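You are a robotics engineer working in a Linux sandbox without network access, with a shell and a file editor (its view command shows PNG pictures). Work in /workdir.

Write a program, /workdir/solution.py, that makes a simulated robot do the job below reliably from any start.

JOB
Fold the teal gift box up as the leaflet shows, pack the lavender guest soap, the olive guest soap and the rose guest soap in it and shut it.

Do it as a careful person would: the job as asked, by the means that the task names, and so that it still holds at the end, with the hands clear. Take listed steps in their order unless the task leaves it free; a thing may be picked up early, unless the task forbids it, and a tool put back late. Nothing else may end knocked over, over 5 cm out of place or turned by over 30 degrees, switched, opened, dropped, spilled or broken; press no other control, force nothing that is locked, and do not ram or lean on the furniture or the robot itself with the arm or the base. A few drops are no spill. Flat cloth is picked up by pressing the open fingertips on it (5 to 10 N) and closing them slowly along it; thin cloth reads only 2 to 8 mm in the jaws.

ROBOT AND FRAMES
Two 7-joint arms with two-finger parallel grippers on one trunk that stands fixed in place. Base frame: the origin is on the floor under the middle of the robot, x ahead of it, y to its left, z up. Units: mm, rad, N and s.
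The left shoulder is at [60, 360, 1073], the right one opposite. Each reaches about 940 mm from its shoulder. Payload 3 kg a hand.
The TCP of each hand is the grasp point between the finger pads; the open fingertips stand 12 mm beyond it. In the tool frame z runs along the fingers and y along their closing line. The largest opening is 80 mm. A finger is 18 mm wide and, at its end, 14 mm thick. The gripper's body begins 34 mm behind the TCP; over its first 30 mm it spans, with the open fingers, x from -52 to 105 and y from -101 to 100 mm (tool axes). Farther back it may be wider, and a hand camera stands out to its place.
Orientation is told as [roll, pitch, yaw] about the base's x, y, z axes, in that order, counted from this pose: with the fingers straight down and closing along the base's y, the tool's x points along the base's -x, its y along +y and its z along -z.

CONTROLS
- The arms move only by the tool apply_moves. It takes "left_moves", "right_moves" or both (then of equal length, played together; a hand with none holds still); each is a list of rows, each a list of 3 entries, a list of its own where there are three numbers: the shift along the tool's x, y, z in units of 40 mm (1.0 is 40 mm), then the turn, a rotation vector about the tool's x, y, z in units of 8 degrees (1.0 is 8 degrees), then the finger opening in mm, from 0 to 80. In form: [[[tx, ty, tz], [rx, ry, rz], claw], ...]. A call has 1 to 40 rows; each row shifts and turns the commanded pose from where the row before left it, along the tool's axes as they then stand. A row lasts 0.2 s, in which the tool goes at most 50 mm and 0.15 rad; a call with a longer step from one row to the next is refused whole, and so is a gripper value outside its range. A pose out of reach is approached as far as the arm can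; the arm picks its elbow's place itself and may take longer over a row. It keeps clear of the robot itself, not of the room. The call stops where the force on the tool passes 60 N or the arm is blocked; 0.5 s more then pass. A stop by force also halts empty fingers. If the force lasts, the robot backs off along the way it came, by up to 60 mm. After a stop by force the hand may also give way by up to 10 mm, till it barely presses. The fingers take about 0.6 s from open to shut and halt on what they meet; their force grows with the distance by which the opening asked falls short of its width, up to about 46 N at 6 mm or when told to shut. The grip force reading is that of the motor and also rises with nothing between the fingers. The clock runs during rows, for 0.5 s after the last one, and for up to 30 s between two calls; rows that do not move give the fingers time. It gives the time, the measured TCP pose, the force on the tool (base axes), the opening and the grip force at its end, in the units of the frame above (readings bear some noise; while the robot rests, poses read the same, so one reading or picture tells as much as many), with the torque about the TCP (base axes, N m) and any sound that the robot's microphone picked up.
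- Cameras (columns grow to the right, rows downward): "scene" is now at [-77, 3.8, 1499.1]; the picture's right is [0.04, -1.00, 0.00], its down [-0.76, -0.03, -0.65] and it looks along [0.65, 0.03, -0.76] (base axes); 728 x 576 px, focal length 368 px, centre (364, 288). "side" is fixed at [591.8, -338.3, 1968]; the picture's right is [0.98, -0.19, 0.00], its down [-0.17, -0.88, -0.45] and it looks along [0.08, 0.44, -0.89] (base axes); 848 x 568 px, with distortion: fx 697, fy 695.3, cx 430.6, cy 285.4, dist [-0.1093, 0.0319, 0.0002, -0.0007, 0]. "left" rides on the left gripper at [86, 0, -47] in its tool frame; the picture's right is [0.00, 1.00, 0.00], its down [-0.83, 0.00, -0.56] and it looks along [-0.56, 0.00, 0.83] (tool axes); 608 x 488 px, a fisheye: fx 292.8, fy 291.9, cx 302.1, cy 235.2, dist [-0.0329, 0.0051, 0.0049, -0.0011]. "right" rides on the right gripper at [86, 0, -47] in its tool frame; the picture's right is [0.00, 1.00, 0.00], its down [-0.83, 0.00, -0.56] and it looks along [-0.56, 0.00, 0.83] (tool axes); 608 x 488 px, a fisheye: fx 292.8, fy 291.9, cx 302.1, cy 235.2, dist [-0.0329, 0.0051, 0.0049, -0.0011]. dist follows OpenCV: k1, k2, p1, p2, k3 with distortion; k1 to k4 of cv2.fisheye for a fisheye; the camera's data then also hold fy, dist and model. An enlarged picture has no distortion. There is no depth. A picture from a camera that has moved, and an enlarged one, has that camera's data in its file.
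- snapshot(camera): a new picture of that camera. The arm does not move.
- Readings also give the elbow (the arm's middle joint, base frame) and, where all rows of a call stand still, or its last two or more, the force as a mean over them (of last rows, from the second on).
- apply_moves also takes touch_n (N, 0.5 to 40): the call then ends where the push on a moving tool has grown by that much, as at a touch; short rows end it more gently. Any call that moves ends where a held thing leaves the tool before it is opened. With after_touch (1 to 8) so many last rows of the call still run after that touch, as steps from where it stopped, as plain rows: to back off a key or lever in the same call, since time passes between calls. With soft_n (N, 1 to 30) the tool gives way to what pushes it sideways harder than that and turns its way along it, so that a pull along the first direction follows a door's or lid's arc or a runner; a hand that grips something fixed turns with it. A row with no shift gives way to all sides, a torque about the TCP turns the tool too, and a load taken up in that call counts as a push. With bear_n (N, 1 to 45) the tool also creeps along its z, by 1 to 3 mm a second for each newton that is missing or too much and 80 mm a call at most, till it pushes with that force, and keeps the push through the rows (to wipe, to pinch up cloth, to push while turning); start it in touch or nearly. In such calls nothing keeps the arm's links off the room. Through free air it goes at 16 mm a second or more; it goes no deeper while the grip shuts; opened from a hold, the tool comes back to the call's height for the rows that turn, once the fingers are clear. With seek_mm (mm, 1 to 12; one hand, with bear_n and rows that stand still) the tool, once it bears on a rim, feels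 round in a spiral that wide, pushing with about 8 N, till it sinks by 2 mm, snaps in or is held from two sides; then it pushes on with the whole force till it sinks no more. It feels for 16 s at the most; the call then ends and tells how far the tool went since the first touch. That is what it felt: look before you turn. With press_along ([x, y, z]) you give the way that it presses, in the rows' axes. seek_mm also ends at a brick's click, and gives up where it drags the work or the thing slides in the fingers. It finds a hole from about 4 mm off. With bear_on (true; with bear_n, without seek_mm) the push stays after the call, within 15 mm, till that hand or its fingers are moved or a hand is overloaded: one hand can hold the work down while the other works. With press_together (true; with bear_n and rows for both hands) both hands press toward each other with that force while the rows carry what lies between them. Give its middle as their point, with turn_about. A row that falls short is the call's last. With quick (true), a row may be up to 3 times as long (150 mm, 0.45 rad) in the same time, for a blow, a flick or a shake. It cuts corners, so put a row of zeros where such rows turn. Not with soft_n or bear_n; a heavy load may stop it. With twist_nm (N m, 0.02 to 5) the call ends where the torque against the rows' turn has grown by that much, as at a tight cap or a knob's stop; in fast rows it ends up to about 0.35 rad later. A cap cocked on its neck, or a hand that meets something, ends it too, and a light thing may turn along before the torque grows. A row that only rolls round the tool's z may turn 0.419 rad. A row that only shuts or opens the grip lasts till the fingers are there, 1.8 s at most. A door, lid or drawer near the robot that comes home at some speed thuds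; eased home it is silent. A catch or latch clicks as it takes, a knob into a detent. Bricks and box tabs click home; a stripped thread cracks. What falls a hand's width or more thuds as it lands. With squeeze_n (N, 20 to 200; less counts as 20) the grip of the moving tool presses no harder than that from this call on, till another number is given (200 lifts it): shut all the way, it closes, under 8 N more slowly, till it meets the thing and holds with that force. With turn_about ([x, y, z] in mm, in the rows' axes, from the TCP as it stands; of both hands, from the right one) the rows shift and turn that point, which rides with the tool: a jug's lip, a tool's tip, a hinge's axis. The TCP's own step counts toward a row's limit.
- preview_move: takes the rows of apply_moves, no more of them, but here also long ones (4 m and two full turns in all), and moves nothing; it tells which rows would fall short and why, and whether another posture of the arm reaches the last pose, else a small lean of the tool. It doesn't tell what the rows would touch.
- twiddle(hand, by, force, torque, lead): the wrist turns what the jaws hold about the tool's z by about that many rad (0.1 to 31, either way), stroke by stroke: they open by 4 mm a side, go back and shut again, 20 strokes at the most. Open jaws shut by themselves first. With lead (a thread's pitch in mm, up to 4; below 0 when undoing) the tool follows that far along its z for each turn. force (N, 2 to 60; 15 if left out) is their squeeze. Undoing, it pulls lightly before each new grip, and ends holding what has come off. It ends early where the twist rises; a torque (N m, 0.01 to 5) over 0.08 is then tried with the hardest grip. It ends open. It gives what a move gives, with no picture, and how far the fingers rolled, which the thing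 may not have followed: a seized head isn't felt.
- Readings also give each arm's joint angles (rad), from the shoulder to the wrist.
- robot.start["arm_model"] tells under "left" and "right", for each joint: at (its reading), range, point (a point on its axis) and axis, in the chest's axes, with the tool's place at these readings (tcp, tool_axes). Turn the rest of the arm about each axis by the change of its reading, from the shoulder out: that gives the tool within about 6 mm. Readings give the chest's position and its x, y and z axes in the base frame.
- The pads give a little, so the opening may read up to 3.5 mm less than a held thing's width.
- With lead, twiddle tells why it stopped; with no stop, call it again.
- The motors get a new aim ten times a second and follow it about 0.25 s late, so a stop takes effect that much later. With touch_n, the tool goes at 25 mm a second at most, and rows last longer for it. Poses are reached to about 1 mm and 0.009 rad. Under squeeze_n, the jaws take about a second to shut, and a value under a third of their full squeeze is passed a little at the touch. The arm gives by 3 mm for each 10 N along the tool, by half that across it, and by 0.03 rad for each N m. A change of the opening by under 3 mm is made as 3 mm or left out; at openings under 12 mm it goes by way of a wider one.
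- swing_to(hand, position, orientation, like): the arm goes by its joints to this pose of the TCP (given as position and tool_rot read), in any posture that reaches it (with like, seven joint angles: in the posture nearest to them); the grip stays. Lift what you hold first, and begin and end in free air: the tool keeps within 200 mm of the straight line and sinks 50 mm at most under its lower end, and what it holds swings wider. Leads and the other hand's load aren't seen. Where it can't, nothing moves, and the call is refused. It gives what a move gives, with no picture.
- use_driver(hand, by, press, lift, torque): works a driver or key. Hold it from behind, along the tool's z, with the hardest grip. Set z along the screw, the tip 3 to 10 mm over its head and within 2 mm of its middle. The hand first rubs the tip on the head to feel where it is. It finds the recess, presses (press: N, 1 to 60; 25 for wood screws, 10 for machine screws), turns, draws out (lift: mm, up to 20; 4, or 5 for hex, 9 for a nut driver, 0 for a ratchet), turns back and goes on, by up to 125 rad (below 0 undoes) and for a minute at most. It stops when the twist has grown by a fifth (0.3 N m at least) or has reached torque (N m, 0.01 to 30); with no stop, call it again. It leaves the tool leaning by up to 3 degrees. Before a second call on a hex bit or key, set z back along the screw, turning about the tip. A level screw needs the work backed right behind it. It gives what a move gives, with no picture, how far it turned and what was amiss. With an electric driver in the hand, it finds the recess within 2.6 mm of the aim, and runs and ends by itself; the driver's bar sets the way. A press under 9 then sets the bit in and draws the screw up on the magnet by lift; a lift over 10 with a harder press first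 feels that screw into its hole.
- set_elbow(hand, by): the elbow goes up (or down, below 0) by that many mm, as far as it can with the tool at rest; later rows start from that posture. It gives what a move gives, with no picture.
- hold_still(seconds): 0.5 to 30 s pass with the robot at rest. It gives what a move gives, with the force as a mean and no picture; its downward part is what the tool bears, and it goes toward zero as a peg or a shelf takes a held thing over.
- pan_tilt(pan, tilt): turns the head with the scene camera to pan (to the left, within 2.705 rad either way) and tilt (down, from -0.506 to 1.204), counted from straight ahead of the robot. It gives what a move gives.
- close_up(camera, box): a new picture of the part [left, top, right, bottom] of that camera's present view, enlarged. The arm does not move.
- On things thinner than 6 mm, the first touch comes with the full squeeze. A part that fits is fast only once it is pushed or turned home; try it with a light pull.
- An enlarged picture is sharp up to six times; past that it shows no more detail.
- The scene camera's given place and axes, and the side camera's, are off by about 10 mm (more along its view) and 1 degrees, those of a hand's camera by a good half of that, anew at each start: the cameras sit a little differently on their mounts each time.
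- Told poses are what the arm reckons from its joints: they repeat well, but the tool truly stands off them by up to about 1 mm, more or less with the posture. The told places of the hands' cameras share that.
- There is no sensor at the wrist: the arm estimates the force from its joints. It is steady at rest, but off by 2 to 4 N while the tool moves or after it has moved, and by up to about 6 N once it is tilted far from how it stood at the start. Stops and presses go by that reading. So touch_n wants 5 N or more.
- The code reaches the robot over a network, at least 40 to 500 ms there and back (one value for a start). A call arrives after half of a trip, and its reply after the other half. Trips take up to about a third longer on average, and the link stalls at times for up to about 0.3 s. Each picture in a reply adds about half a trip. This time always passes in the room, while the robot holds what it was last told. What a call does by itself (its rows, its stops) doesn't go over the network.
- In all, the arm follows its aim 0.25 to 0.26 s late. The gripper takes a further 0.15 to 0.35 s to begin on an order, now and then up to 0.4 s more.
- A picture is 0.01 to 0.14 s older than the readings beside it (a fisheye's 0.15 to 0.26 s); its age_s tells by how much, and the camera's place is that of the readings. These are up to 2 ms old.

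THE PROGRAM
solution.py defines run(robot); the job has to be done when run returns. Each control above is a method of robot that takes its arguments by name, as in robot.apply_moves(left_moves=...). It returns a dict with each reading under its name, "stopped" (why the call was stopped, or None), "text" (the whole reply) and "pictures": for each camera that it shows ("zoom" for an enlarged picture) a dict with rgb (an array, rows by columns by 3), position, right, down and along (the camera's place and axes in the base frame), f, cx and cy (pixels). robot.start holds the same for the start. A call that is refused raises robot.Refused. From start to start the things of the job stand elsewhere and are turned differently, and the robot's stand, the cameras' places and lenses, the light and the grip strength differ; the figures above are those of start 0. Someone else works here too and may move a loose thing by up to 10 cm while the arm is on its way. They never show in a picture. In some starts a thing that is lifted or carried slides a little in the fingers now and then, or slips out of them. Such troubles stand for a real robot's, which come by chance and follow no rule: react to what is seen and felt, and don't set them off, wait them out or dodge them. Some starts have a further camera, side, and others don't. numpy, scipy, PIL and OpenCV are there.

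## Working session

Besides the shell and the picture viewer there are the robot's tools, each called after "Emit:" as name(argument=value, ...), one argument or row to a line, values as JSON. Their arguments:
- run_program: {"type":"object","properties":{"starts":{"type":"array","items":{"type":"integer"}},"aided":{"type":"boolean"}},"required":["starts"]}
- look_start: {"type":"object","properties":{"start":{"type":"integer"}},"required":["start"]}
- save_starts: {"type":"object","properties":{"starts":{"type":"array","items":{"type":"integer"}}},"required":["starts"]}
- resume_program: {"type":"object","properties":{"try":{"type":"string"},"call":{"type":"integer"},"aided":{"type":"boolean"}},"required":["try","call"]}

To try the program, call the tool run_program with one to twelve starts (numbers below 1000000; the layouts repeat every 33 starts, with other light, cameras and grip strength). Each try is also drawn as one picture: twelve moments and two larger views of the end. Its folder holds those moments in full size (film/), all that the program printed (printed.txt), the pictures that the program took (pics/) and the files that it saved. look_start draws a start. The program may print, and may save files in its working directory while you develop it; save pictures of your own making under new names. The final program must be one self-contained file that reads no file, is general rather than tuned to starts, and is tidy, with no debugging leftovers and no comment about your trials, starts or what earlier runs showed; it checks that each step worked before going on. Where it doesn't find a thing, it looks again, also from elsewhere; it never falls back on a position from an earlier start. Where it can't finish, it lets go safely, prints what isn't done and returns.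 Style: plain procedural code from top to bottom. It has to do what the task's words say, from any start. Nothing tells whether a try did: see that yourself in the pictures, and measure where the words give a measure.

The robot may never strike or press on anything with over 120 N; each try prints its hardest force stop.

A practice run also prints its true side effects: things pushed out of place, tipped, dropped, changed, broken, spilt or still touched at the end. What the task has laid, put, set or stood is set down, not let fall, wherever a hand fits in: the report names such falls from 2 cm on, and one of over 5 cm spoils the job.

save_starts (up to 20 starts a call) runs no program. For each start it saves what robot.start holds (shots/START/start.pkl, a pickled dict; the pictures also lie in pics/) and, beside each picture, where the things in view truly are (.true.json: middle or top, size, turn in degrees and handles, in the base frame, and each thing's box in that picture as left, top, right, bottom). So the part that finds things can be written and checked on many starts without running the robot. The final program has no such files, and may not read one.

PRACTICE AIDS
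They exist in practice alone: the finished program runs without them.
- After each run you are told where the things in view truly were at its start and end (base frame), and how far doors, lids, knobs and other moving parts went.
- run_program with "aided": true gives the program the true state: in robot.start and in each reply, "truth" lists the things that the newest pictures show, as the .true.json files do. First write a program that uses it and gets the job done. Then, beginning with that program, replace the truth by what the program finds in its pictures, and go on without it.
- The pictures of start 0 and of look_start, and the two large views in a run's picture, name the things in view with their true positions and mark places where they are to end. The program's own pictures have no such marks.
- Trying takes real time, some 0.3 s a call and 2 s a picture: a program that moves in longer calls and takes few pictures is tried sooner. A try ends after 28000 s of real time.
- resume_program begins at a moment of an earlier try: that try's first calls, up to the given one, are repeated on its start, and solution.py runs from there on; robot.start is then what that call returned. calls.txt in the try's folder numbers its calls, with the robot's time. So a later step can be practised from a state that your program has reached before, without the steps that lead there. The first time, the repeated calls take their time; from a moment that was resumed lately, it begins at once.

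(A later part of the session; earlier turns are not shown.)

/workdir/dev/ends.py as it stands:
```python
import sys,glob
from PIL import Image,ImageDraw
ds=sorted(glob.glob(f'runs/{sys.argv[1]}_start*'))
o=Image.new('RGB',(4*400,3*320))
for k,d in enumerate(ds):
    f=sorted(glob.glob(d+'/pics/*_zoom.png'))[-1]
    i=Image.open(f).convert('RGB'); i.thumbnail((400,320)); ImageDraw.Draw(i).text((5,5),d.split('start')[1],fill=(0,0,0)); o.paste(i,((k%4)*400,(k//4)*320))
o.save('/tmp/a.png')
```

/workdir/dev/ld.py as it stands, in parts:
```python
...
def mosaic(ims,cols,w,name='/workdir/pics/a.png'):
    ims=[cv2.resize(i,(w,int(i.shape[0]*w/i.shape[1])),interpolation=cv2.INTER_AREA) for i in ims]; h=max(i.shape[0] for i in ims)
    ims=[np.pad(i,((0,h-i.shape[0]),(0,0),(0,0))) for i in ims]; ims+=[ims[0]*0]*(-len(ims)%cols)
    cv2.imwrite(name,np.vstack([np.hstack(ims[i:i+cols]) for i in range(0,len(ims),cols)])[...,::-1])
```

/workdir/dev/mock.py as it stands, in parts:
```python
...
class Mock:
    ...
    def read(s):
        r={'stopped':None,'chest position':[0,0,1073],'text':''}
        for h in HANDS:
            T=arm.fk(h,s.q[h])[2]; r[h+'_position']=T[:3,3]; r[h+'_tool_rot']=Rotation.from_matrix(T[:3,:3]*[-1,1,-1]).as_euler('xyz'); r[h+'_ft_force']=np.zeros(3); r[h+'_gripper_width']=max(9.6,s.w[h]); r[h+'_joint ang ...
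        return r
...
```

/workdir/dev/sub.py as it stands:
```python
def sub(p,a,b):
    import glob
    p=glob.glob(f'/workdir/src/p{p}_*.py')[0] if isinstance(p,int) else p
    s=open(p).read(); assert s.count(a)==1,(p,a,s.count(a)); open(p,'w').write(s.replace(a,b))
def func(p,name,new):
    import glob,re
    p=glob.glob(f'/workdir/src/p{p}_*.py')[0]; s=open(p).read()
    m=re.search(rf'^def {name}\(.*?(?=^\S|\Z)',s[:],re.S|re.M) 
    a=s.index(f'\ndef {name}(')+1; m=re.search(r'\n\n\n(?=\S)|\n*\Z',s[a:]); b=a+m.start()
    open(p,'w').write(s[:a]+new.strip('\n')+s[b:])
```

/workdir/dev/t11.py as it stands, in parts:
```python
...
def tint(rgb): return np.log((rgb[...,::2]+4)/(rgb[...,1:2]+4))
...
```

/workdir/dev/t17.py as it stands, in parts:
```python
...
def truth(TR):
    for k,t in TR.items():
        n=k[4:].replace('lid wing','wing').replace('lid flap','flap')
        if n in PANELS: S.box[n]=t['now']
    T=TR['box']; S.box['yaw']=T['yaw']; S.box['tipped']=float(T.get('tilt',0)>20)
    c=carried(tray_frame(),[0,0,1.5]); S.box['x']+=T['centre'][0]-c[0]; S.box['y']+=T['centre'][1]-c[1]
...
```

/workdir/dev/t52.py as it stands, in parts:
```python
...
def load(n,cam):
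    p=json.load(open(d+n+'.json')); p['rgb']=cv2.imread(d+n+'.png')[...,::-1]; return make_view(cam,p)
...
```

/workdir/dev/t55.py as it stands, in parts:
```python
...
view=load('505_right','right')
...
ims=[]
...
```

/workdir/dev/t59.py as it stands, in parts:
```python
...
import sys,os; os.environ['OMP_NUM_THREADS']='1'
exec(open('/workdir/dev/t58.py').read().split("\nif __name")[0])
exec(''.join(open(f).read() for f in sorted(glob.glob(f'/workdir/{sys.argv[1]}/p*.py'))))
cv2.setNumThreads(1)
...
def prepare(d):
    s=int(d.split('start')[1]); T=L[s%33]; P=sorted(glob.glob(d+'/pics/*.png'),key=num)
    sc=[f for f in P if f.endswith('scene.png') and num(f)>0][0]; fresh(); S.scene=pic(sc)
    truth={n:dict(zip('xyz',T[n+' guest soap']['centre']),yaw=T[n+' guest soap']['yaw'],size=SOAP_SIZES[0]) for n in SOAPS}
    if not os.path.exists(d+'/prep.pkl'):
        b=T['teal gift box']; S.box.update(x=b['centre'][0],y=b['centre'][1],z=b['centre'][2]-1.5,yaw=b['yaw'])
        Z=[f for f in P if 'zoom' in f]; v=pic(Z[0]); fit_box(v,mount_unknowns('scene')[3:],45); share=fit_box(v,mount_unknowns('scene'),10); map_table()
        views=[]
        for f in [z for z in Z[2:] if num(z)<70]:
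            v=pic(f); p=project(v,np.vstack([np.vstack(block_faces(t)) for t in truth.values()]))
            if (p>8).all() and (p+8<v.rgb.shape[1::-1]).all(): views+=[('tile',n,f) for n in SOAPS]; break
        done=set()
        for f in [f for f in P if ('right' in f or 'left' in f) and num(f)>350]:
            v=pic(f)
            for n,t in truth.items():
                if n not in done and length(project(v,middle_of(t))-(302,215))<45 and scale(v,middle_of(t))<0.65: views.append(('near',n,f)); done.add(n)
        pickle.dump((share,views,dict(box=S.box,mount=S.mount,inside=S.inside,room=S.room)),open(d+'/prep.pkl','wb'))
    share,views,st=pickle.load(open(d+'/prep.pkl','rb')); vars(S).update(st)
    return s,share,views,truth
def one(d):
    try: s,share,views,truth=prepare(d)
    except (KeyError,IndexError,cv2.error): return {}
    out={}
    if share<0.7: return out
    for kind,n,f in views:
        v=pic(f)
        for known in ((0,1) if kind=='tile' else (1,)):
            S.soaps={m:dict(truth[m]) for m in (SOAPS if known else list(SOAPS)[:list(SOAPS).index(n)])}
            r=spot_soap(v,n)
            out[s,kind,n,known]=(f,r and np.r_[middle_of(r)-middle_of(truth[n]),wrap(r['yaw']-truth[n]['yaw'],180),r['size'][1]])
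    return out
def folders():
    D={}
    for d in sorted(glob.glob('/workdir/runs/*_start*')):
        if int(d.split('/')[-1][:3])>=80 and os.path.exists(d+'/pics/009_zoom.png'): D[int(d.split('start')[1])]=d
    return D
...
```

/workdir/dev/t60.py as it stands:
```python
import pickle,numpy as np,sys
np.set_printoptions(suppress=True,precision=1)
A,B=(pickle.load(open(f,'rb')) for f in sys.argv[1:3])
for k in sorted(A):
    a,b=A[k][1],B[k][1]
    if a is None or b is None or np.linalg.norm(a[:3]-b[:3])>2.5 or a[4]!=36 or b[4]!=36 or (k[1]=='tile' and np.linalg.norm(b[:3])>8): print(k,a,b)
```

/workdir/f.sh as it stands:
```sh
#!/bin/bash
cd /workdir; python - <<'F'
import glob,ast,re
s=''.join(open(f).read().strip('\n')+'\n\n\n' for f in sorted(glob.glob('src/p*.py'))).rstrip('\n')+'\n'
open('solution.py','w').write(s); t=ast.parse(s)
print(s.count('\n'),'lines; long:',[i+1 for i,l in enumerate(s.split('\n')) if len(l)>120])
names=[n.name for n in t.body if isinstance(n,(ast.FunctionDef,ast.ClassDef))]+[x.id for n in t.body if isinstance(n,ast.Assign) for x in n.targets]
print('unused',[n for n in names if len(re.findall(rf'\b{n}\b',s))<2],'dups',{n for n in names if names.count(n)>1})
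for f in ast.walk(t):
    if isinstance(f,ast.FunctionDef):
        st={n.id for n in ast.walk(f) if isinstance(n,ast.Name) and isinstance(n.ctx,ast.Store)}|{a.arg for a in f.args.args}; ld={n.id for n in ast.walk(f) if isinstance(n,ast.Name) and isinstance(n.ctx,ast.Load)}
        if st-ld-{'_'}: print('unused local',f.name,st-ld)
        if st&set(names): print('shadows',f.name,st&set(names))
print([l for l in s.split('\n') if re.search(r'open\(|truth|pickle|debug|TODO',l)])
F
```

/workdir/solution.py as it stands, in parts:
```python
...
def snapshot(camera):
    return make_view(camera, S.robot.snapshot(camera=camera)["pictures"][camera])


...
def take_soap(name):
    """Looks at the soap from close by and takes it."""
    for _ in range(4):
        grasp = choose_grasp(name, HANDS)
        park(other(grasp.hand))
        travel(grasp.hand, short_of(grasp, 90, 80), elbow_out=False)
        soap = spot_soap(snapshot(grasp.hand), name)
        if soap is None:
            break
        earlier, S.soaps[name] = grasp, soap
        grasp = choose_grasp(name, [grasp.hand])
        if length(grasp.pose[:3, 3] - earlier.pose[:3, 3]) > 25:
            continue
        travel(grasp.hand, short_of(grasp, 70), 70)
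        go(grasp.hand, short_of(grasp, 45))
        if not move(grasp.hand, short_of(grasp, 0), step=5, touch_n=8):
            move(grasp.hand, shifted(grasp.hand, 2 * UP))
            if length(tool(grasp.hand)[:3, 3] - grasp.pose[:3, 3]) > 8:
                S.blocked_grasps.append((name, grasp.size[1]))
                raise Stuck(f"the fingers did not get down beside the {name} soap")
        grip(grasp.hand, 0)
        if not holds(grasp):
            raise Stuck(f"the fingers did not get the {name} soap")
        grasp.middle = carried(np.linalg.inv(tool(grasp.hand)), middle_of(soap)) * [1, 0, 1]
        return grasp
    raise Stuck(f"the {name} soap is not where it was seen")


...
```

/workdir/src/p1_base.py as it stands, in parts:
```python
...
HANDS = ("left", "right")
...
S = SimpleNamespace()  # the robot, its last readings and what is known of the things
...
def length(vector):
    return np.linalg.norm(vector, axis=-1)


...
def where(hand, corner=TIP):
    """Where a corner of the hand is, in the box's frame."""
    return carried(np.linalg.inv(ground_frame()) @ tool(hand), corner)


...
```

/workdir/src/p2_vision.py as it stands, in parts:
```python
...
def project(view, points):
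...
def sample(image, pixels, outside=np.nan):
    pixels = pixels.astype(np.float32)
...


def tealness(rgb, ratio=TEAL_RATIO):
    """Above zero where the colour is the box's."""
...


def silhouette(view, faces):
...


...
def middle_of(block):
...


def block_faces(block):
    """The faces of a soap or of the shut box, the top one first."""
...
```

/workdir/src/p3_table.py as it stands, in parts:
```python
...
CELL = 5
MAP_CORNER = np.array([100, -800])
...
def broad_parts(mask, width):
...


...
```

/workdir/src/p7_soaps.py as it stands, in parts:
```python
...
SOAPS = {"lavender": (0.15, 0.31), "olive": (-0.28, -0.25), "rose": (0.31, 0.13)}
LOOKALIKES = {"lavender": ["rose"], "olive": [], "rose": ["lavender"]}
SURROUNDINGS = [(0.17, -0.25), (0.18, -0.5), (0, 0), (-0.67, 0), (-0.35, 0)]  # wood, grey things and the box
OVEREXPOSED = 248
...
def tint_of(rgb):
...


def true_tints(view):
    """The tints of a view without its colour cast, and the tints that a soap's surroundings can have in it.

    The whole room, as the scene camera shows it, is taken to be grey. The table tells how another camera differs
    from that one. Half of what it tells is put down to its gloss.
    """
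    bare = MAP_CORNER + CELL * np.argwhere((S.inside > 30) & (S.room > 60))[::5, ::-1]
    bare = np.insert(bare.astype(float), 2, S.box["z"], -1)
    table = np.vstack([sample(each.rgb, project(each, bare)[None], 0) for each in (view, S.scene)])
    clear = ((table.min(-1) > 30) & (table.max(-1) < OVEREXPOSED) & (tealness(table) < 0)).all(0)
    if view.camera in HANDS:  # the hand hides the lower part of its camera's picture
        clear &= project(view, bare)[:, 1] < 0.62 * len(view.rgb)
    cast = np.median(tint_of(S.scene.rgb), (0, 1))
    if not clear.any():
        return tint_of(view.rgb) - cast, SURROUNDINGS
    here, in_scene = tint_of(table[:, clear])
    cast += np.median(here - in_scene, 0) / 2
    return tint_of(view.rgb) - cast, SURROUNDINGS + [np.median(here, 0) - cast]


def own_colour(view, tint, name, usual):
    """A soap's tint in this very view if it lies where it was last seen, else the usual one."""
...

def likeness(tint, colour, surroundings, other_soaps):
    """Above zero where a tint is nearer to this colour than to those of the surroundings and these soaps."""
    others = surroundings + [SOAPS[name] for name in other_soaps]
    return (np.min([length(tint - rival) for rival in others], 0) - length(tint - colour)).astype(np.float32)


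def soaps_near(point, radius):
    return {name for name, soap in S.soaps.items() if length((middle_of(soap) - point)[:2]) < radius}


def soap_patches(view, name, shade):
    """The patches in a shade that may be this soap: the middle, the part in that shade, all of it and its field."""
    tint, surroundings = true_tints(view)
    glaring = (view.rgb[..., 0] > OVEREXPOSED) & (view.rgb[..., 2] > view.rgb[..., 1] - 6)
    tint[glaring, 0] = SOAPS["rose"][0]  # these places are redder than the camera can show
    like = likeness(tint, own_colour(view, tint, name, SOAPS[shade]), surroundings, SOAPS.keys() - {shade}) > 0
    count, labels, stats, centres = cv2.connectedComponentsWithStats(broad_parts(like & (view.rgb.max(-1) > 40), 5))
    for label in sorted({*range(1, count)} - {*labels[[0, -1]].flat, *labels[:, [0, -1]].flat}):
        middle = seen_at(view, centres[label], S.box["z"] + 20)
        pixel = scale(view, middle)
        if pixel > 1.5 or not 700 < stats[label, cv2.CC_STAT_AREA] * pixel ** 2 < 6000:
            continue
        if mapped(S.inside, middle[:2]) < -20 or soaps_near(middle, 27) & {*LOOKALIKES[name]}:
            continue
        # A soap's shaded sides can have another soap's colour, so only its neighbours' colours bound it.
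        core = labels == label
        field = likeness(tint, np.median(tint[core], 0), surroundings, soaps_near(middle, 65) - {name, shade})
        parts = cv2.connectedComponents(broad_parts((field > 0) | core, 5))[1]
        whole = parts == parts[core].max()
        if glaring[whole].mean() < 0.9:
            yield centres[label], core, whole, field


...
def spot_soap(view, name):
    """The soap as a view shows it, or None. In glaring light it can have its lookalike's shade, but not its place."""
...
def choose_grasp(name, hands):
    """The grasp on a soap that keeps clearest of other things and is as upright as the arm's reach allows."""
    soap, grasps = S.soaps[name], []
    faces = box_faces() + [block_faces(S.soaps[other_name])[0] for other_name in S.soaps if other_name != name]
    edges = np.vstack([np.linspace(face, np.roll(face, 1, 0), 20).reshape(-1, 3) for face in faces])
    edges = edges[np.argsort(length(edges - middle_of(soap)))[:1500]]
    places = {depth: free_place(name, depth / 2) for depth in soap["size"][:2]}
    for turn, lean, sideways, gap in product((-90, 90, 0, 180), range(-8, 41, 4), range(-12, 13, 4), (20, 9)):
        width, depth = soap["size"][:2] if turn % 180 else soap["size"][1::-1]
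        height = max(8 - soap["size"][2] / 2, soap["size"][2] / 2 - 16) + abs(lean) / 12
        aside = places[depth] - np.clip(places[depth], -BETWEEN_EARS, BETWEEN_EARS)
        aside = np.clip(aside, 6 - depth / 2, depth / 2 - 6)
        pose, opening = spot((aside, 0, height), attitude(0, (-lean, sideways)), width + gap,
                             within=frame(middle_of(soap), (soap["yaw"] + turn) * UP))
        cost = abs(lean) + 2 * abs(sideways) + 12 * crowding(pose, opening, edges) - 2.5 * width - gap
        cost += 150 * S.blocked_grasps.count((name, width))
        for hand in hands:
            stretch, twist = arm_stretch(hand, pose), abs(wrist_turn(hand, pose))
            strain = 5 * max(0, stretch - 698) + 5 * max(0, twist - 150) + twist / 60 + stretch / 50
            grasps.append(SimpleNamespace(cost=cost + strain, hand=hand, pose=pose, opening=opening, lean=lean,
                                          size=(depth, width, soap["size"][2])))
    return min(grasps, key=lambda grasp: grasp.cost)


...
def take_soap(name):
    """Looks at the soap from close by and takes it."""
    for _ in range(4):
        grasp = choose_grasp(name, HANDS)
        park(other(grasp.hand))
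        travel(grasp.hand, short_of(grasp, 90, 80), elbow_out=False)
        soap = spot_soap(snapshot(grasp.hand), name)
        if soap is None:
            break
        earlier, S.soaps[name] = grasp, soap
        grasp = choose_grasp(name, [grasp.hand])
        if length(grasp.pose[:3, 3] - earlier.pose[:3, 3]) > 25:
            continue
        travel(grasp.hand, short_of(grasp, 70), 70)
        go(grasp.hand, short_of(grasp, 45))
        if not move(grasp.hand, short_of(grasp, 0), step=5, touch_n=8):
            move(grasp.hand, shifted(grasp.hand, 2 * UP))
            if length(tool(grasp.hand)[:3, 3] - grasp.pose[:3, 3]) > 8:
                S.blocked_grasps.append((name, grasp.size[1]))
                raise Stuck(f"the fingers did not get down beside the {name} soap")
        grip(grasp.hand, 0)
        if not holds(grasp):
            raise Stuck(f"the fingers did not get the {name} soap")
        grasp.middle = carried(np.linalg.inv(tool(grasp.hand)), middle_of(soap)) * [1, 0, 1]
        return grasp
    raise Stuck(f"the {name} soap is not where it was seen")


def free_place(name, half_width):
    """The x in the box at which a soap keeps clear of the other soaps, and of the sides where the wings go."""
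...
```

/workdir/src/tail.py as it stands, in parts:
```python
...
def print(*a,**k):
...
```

```bash
cd /workdir && cat > /tmp/e.py <<'E'
exec(open('dev/sub.py').read())
func(7,'true_tints','''def true_tints(view):
    """The tints of a view and the table's tint in it, both without the view's colour cast.

    The whole room, as the scene camera shows it, is taken to be grey. The table tells how another camera differs
    from that one. Half of what it tells is put down to its gloss.
    """
    bare = MAP_CORNER + CELL * np.argwhere((S.inside > 30) & (S.room > 60))[::5, ::-1]
    bare = np.insert(bare.astype(float), 2, S.box["z"], -1)
    table = np.vstack([sample(each.rgb, project(each, bare)[None], 0) for each in (view, S.scene)])
    clear = ((table.min(-1) > 30) & (table.max(-1) < OVEREXPOSED) & (tealness(table) < 0)).all(0)
    if view.camera in HANDS:  # the hand hides the lower part of its camera's picture
        clear &= project(view, bare)[:, 1] < 0.62 * len(view.rgb)
    cast = np.median(tint_of(S.scene.rgb), (0, 1))
    if not clear.any():
        return tint_of(view.rgb) - cast, np.array(SURROUNDINGS[0])
    here, in_scene = tint_of(table[:, clear])
    cast += np.median(here - in_scene, 0) / 2
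    return tint_of(view.rgb) - cast, np.median(here, 0) - cast
''')
func(7,'likeness','''def likeness(tint, colour, table, other_soaps):
    """Above zero where a tint is nearer to this colour than to those of the surroundings and these soaps."""
    others = SURROUNDINGS + [SOAPS[name] for name in other_soaps]
    if length(table - colour) < 0.27:  # a table this much like the soap would pass for it
        others.append(table)
    return (np.min([length(tint - rival) for rival in others], 0) - length(tint - colour)).astype(np.float32)
''')
func(7,'soaps_near','''def soaps_near(point, radius):
    return {name for name, soap in S.soaps.items() if length((middle_of(soap) - point)[:2]) < radius}


def rather_its_lookalike(name, shade, point):
    """Whether the lookalike was last seen at this point, or has this shade and was last seen nearer to it."""
    moved = length((middle_of(S.soaps[name]) - point)[:2]) if name in S.soaps and shade != name else 0
    return not soaps_near(point, max(27, moved)).isdisjoint(LOOKALIKES[name])
''')
sub(7,'tint, surroundings = true_tints(view)','tint, table = true_tints(view)')
sub(7,'SOAPS[shade]), surroundings, SOAPS.keys()','SOAPS[shade]), table, SOAPS.keys()')
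sub(7,'np.median(tint[core], 0), surroundings, soaps_near','np.median(tint[core], 0), table, soaps_near')
sub(7,'soaps_near(middle, 27) & {*LOOKALIKES[name]}','rather_its_lookalike(name, shade, middle)')
sub(7,'''    places = {depth: free_place(name, depth / 2) for depth in soap["size"][:2]}
''','''    places = {depth: free_place(name, depth / 2) for depth in soap["size"][:2]}
    blocked = [width for point, width in S.blocked_grasps if name in soaps_near(point, 14)]
''')
sub(7,'150 * S.blocked_grasps.count((name, width))','150 * blocked.count(width)')
sub(7,'S.blocked_grasps.append((name, grasp.size[1]))','S.blocked_grasps.append((middle_of(soap), grasp.size[1]))')
E
python /tmp/e.py; python dev/t59.py src /tmp/new.pkl > /tmp/new.txt; grep -v '^ ' /tmp/new.txt; python dev/t60.py /tmp/old.pkl /tmp/new.pkl
```

```text
100 starts
tile 0 273 median [1.75 0.   0.46] 95 [4.9 0.  1.3]
tile 1 273 median [1.73 0.   0.46] 95 [4.9 0.  1.3]
near 1 296 median [6.21 5.18 0.33] 95 [12.78 14.43  0.9 ]
(1006, 'near', 'olive', 1) [  6.9  -9.1 -12.    0.1  21. ] [  6.9  -9.1 -12.    0.1  21. ]
(1006, 'tile', 'olive', 0) [-5.9  2.2  7.5  0.1 21. ] [-5.9  2.2  7.5  0.1 21. ]
(1006, 'tile', 'olive', 1) [-5.9  2.2  7.5  0.1 21. ] [-5.9  2.2  7.5  0.1 21. ]
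(1020, 'tile', 'lavender', 0) [-2.4  1.3  7.5  1.  21. ] [-2.4  1.3  7.5  1.  21. ]
(1020, 'tile', 'lavender', 1) [-2.4  1.3  7.5  1.  21. ] [-2.4  1.3  7.5  1.  21. ]
(1053, 'tile', 'lavender', 0) [-2.2  1.5  7.5  0.5 21. ] [-2.2  1.5  7.5  0.5 21. ]
(1053, 'tile', 'lavender', 1) [-2.2  1.5  7.5  0.5 21. ] [-2.2  1.5  7.5  0.5 21. ]
(1072, 'tile', 'olive', 0) [-6.1  2.1  7.5 -0.1 21. ] [-6.1  2.1  7.5 -0.1 21. ]
(1072, 'tile', 'olive', 1) [-6.1  2.1  7.5 -0.1 21. ] [-6.1  2.1  7.5 -0.1 21. ]
(1073, 'near', 'rose', 1) None [-3.2  6.8 -1.5  0.8 36. ]
(1073, 'tile', 'rose', 0) None [ 2.2  1.5  0.  -0.2 36. ]
(1073, 'tile', 'rose', 1) None [ 2.   1.4  0.  -0.9 36. ]
```

```bash
cd /workdir && sed -n 1,4p runs/115_start1069/calls.txt | cut -c1-250; grep -n -i -E "force|60 N" runs/115_start1069/calls.txt | cut -c1-260 | head; ls runs/115_start1069/pics/*.png | xargs -n1 basename | tr '\n' ' '; python dev/ends.py 115
```

```text
1 2.0 s apply_moves
2 3.8 s apply_moves
3 8.9 s swing_to
4 10.3 s apply_moves
000_left.png 000_right.png 000_scene.png 000_side.png 008_scene.png 009_zoom.png 021_left.png 023_left.png 026_left.png 030_zoom.png 031_zoom.png 032_zoom.png 033_zoom.png 034_zoom.png 035_zoom.png 036_zoom.png 037_zoom.png 052_zoom.png 067_zoom.png 082_zoom.png 096_zoom.png 109_zoom.png 122_zoom.png 127_left.png 130_zoom.png 135_right.png 162_zoom.png 190_zoom.png 226_zoom.png 261_zoom.png 310_zoom.png 330_zoom.png 351_zoom.png 364_zoom.png 390_zoom.png 417_zoom.png 443_zoom.png 462_zoom.png 463_zoom.png 464_zoom.png 465_zoom.png 469_right.png 480_zoom.png 488_zoom.png 489_zoom.png 490_zoom.png 491_zoom.png 492_zoom.png 496_right.png 506_zoom.png 515_zoom.png 516_zoom.png 517_zoom.png 518_zoom.png 519_zoom.png 523_right.png 534_zoom.png 542_zoom.png 543_zoom.png 544_zoom.png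 545_zoom.png 546_zoom.png 547_zoom.png 548_zoom.png 549_zoom.png 550_zoom.png 551_zoom.png 553_zoom.png 583_zoom.png 593_zoom.png 
```

View /tmp/a.png

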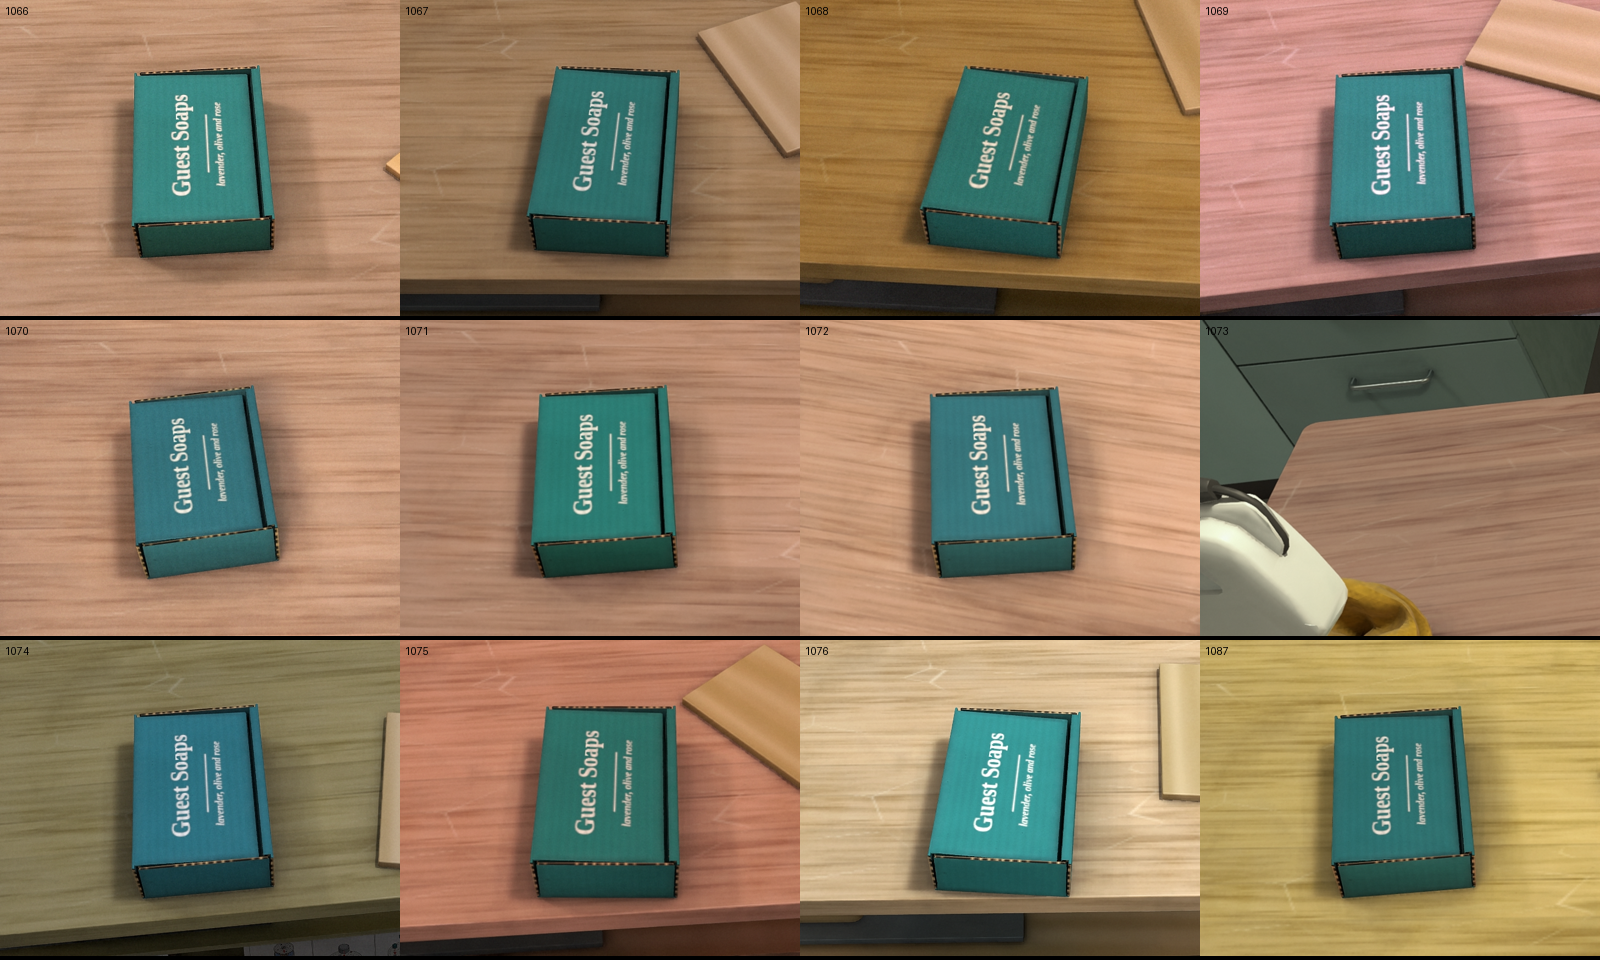

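```bash
cd /workdir && python - <<'E'
s=open('dev/t59.py').read()
if 'SEED' not in s:
    s=s.replace('''        v=pic(f)
        for known in''','''        v=disturbed(f,n)
        for known in''').replace('def one(d):','''def disturbed(f,n):
    v=pic(f)
    if 'SEED' in os.environ:
        import zlib; g=np.random.default_rng(zlib.crc32((f+n+os.environ['SEED']).encode()))
        v.gain=np.exp(g.normal(0,0.045,3)+g.normal(0.02,0.1))
        v.rgb=np.where(v.rgb>252,v.rgb,np.minimum(255,v.rgb*v.gain)).astype(np.float32)
    return v
def one(d):''')
    open('dev/t59.py','w').write(s)
E
for k in 1 2; do SEED=$k python dev/t59.py src /tmp/s$k.pkl | grep -v '^ '; python - <<E
import pickle,numpy as np
np.set_printoptions(suppress=True,precision=0)
A,B=(pickle.load(open(f,'rb')) for f in('/tmp/new.pkl','/tmp/s$k.pkl'))
for k in sorted(A):
    a,b=A[k][1],B[k][1]
    if b is None or np.linalg.norm(a[:3]-b[:3])>(12 if k[1]=='tile' else 5): print(k,a,b)
E
done
```

```text
100 starts
tile 0 273 median [1.75 0.   0.49] 95 [4.98 0.   1.52]
tile 1 273 median [1.77 0.   0.5 ] 95 [4.99 0.   1.59]
near 1 296 median [6.24 5.17 0.34] 95 [12.82 14.4   0.91]
(729, 'tile', 'rose', 0) [ 3. -1.  0.  0. 36.] None
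(1000, 'near', 'lavender', 1) [-5. -0. -2. -0. 36.] None
(1036, 'tile', 'rose', 0) [ 2.  1.  0.  1. 36.] None
(1049, 'tile', 'rose', 0) [-1. -0.  0.  1. 36.] None
(1073, 'tile', 'rose', 0) [ 2.  1.  0. -0. 36.] None
(1073, 'tile', 'rose', 1) [ 2.  1.  0. -1. 36.] None
(1081, 'near', 'lavender', 1) [-5. -1.  3. -0. 36.] [-5.  3. -1. -2. 21.]
(1081, 'near', 'olive', 1) [-4.  0.  3. -0. 36.] [-5.  5. -1. -1. 21.]
100 starts
tile 0 273 median [1.77 0.   0.47] 95 [4.95 0.   1.47]
tile 1 273 median [1.75 0.   0.47] 95 [4.94 0.   1.33]
near 1 296 median [6.24 5.28 0.33] 95 [12.78 14.21  0.89]
(1000, 'near', 'rose', 1) [-4.  0. -1. -0. 36.] None
(1017, 'tile', 'olive', 0) [ 1.  1.  0.  0. 36.] None
(1023, 'near', 'rose', 1) [-6.  0. -8.  0. 36.] [-4.  0. -2.  0. 21.]
(1056, 'tile', 'rose', 0) [ 3.  3.  0.  1. 36.] None
(1073, 'tile', 'rose', 0) [ 2.  1.  0. -0. 36.] None
(1073, 'tile', 'rose', 1) [ 2.  1.  0. -1. 36.] None
(1076, 'tile', 'lavender', 0) [-1.  1.  0. -1. 36.] [143.  10.   0.  -6.  36.]
(1081, 'near', 'lavender', 1) [-5. -1.  3. -0. 36.] [-6. 10. -8. -0. 21.]
```

```bash
cd /workdir && cat > dev/t61.py <<'E'
import sys; sys.argv[1:]=['src']
exec(open('/workdir/dev/t59.py').read().split("\nif __name")[0])
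D=folders(); ims=[]
for seed in '12':
    os.environ['SEED']=seed
    for k,(f,e) in sorted(pickle.load(open(f'/tmp/s{seed}.pkl','rb')).items()):
        if e is not None or (k[0]==1073 and k[3]==0): continue
        s,kind,n,known=k; _,_,_,truth=prepare(D[s]); v=disturbed(f,n)
        S.soaps={m:dict(truth[m]) for m in (SOAPS if known else list(SOAPS)[:list(SOAPS).index(n)])}
        tint,table=true_tints(v); top=silhouette(v,block_faces(truth[n])[:1])>0
        print(k,'gain',v.gain,'top',np.median(tint[top],0),np.median(v.rgb[top],0).round(),'table',table,bool(spot_soap(v,n)))
        glaring = (v.rgb[..., 0] > OVEREXPOSED) & (v.rgb[..., 2] > v.rgb[..., 1] - 6); tint[glaring,0]=SOAPS['rose'][0]
        im=v.rgb.astype(np.uint8).copy(); m=likeness(tint,own_colour(v,tint,n,SOAPS[n]),table,SOAPS.keys()-{n})>0
        cv2.drawContours(im,cv2.findContours(broad_parts(m&(v.rgb.max(-1)>40),5),cv2.RETR_LIST,cv2.CHAIN_APPROX_NONE)[0],-1,(255,255,0))
        for c,core,whole,fl in soap_patches(v,n,n): cv2.drawContours(im,cv2.findContours(whole.astype(np.uint8),cv2.RETR_LIST,cv2.CHAIN_APPROX_NONE)[0],-1,(0,0,255))
        im=cv2.getRectSubPix(im,(300,260),project(v,middle_of(truth[n]))); cv2.putText(im,f'{s} {n}',(5,18),0,.6,(0,0,0),2); ims.append(im)
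mosaic(ims,5,300,'/tmp/a.png')
E
python dev/t61.py
```

```text
(729, 'tile', 'rose', 0) gain [1.01 1.11 1.21] top [0.2  0.19] [241. 191. 245.] table [ 0.18 -0.24] False
(1000, 'near', 'lavender', 1) gain [1.11 1.31 1.24] top [-0.01  0.17] [176. 194. 227.] table [ 0.   -0.49] False
(1036, 'tile', 'rose', 0) gain [1.09 1.27 1.09] top [0.15 0.07] [255. 223. 215.] table [ 0.09 -0.37] False
(1049, 'tile', 'rose', 0) gain [1.19 1.19 1.33] top [ 0.05 -0.04] [255. 242. 255.] table [ 0.28 -0.07] False
(1073, 'tile', 'rose', 1) gain [1.27 1.1  1.21] top [0.1  0.18] [255. 209. 224.] table [0.3  0.02] False
(1000, 'near', 'rose', 1) gain [0.9  0.99 0.88] top [ 0.09 -0.03] [182. 169. 157.] table [ 0.04 -0.51] False
(1017, 'tile', 'olive', 0) gain [1.2  1.24 1.16] top [-0.15 -0.14] [222. 255. 206.] table [ 0.13 -0.52] False
(1056, 'tile', 'rose', 0) gain [0.97 1.13 1.04] top [0.16 0.06] [244. 225. 225.] table [ 0.05 -0.42] False
(1073, 'tile', 'rose', 1) gain [0.9  0.87 0.82] top [0.25 0.1 ] [223. 166. 152.] table [ 0.25 -0.06] False
```

View /tmp/a.png

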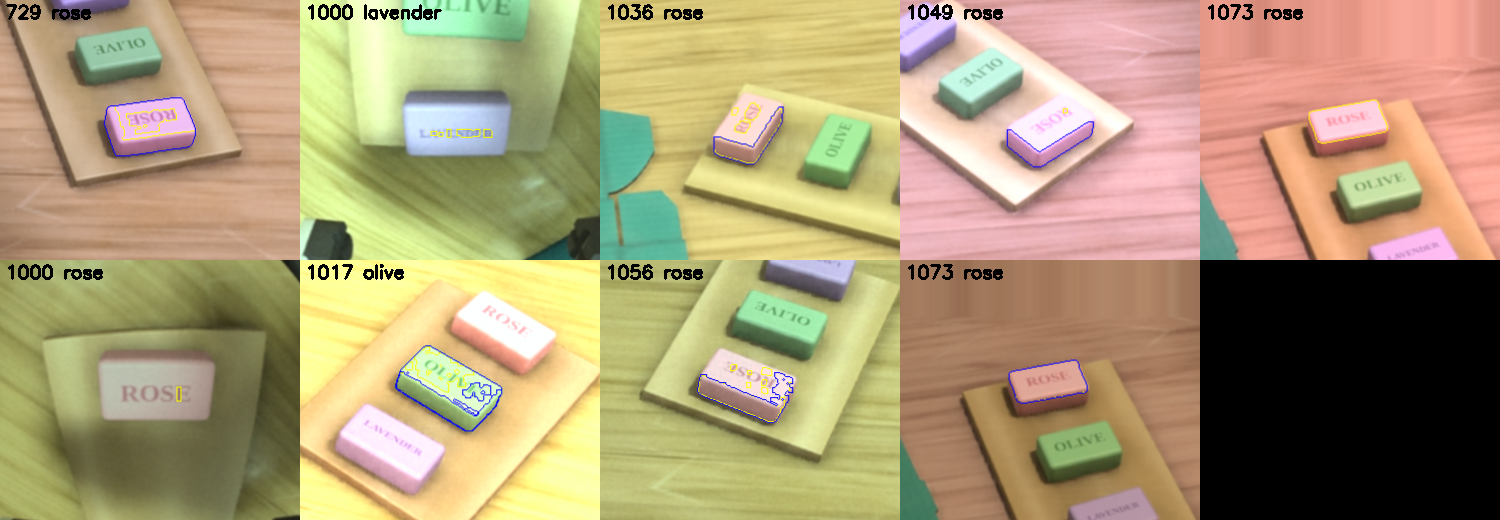

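```bash
cd /workdir && cat > /tmp/e.py <<'E'
exec(open('dev/sub.py').read())
sub(7,'''    """Looks at the soap from close by and takes it."""
''','''    """Looks at the soap from close by and takes it. In a second attempt, the scene camera's new view may do."""
''')
sub(7,'''        soap = spot_soap(snapshot(grasp.hand), name)
''','''        soap = spot_soap(snapshot(grasp.hand), name) or (S.soaps[name] if S.retries else None)
''')
E
python /tmp/e.py; ./f.sh; diff final_115.py solution.py; cp solution.py final_116.py; rm -rf src_bak_116; cp -r src src_bak_116
```

```text
1651 lines; long: []
unused ['run'] dups set()
[]
1314,1315c1314,1315
< def colour_cast(view):
<     """The tint in which a view shows grey. The whole room, as the scene camera shows it, is taken to be grey.
---
> def true_tints(view):
>     """The tints of a view and the table's tint in it, both without the view's colour cast.
1317c1317,1318
<     The table tells how another camera differs from that one. Half of what it tells is put down to its gloss.
---
>     The whole room, as the scene camera shows it, is taken to be grey. The table tells how another camera differs
>     from that one. Half of what it tells is put down to its gloss.
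1325,1326c1326,1331
<     differs = np.median(np.subtract(*tint_of(table[:, clear])), 0) if clear.any() else 0
<     return np.median(tint_of(S.scene.rgb), (0, 1)) + differs / 2
---
>     cast = np.median(tint_of(S.scene.rgb), (0, 1))
>     if not clear.any():
>         return tint_of(view.rgb) - cast, np.array(SURROUNDINGS[0])
>     here, in_scene = tint_of(table[:, clear])
>     cast += np.median(here - in_scene, 0) / 2
>     return tint_of(view.rgb) - cast, np.median(here, 0) - cast
1338c1343
< def likeness(tint, colour, other_soaps):
---
> def likeness(tint, colour, table, other_soaps):
1340a1346,1347
>     if length(table - colour) < 0.27:  # a table this much like the soap would pass for it
>         others.append(table)
1347a1355,1360
> def rather_its_lookalike(name, shade, point):
>     """Whether the lookalike was last seen at this point, or has this shade and was last seen nearer to it."""
>     moved = length((middle_of(S.soaps[name]) - point)[:2]) if name in S.soaps and shade != name else 0
>     return not soaps_near(point, max(27, moved)).isdisjoint(LOOKALIKES[name])
> 
> 
1350c1363
<     tint = tint_of(view.rgb) - colour_cast(view)
---
>     tint, table = true_tints(view)
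1353c1366
<     like = likeness(tint, own_colour(view, tint, name, SOAPS[shade]), SOAPS.keys() - {shade}) > 0
---
>     like = likeness(tint, own_colour(view, tint, name, SOAPS[shade]), table, SOAPS.keys() - {shade}) > 0
1360c1373
<         if mapped(S.inside, middle[:2]) < -20 or soaps_near(middle, 27) & {*LOOKALIKES[name]}:
---
>         if mapped(S.inside, middle[:2]) < -20 or rather_its_lookalike(name, shade, middle):
1364c1377
<         field = likeness(tint, np.median(tint[core], 0), soaps_near(middle, 65) - {name, shade})
---
>         field = likeness(tint, np.median(tint[core], 0), table, soaps_near(middle, 65) - {name, shade})
1455a1469
>     blocked = [width for point, width in S.blocked_grasps if name in soaps_near(point, 14)]
1464c1478
<         cost += 150 * S.blocked_grasps.count((name, width))
---
>         cost += 150 * blocked.count(width)
1483c1497
<     """Looks at the soap from close by and takes it."""
---
>     """Looks at the soap from close by and takes it. In a second attempt, the scene camera's new view may do."""
1488c1502
<         soap = spot_soap(snapshot(grasp.hand), name)
---
>         soap = spot_soap(snapshot(grasp.hand), name) or (S.soaps[name] if S.retries else None)
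1500c1514
<                 S.blocked_grasps.append((name, grasp.size[1]))
---
>                 S.blocked_grasps.append((middle_of(soap), grasp.size[1]))
```

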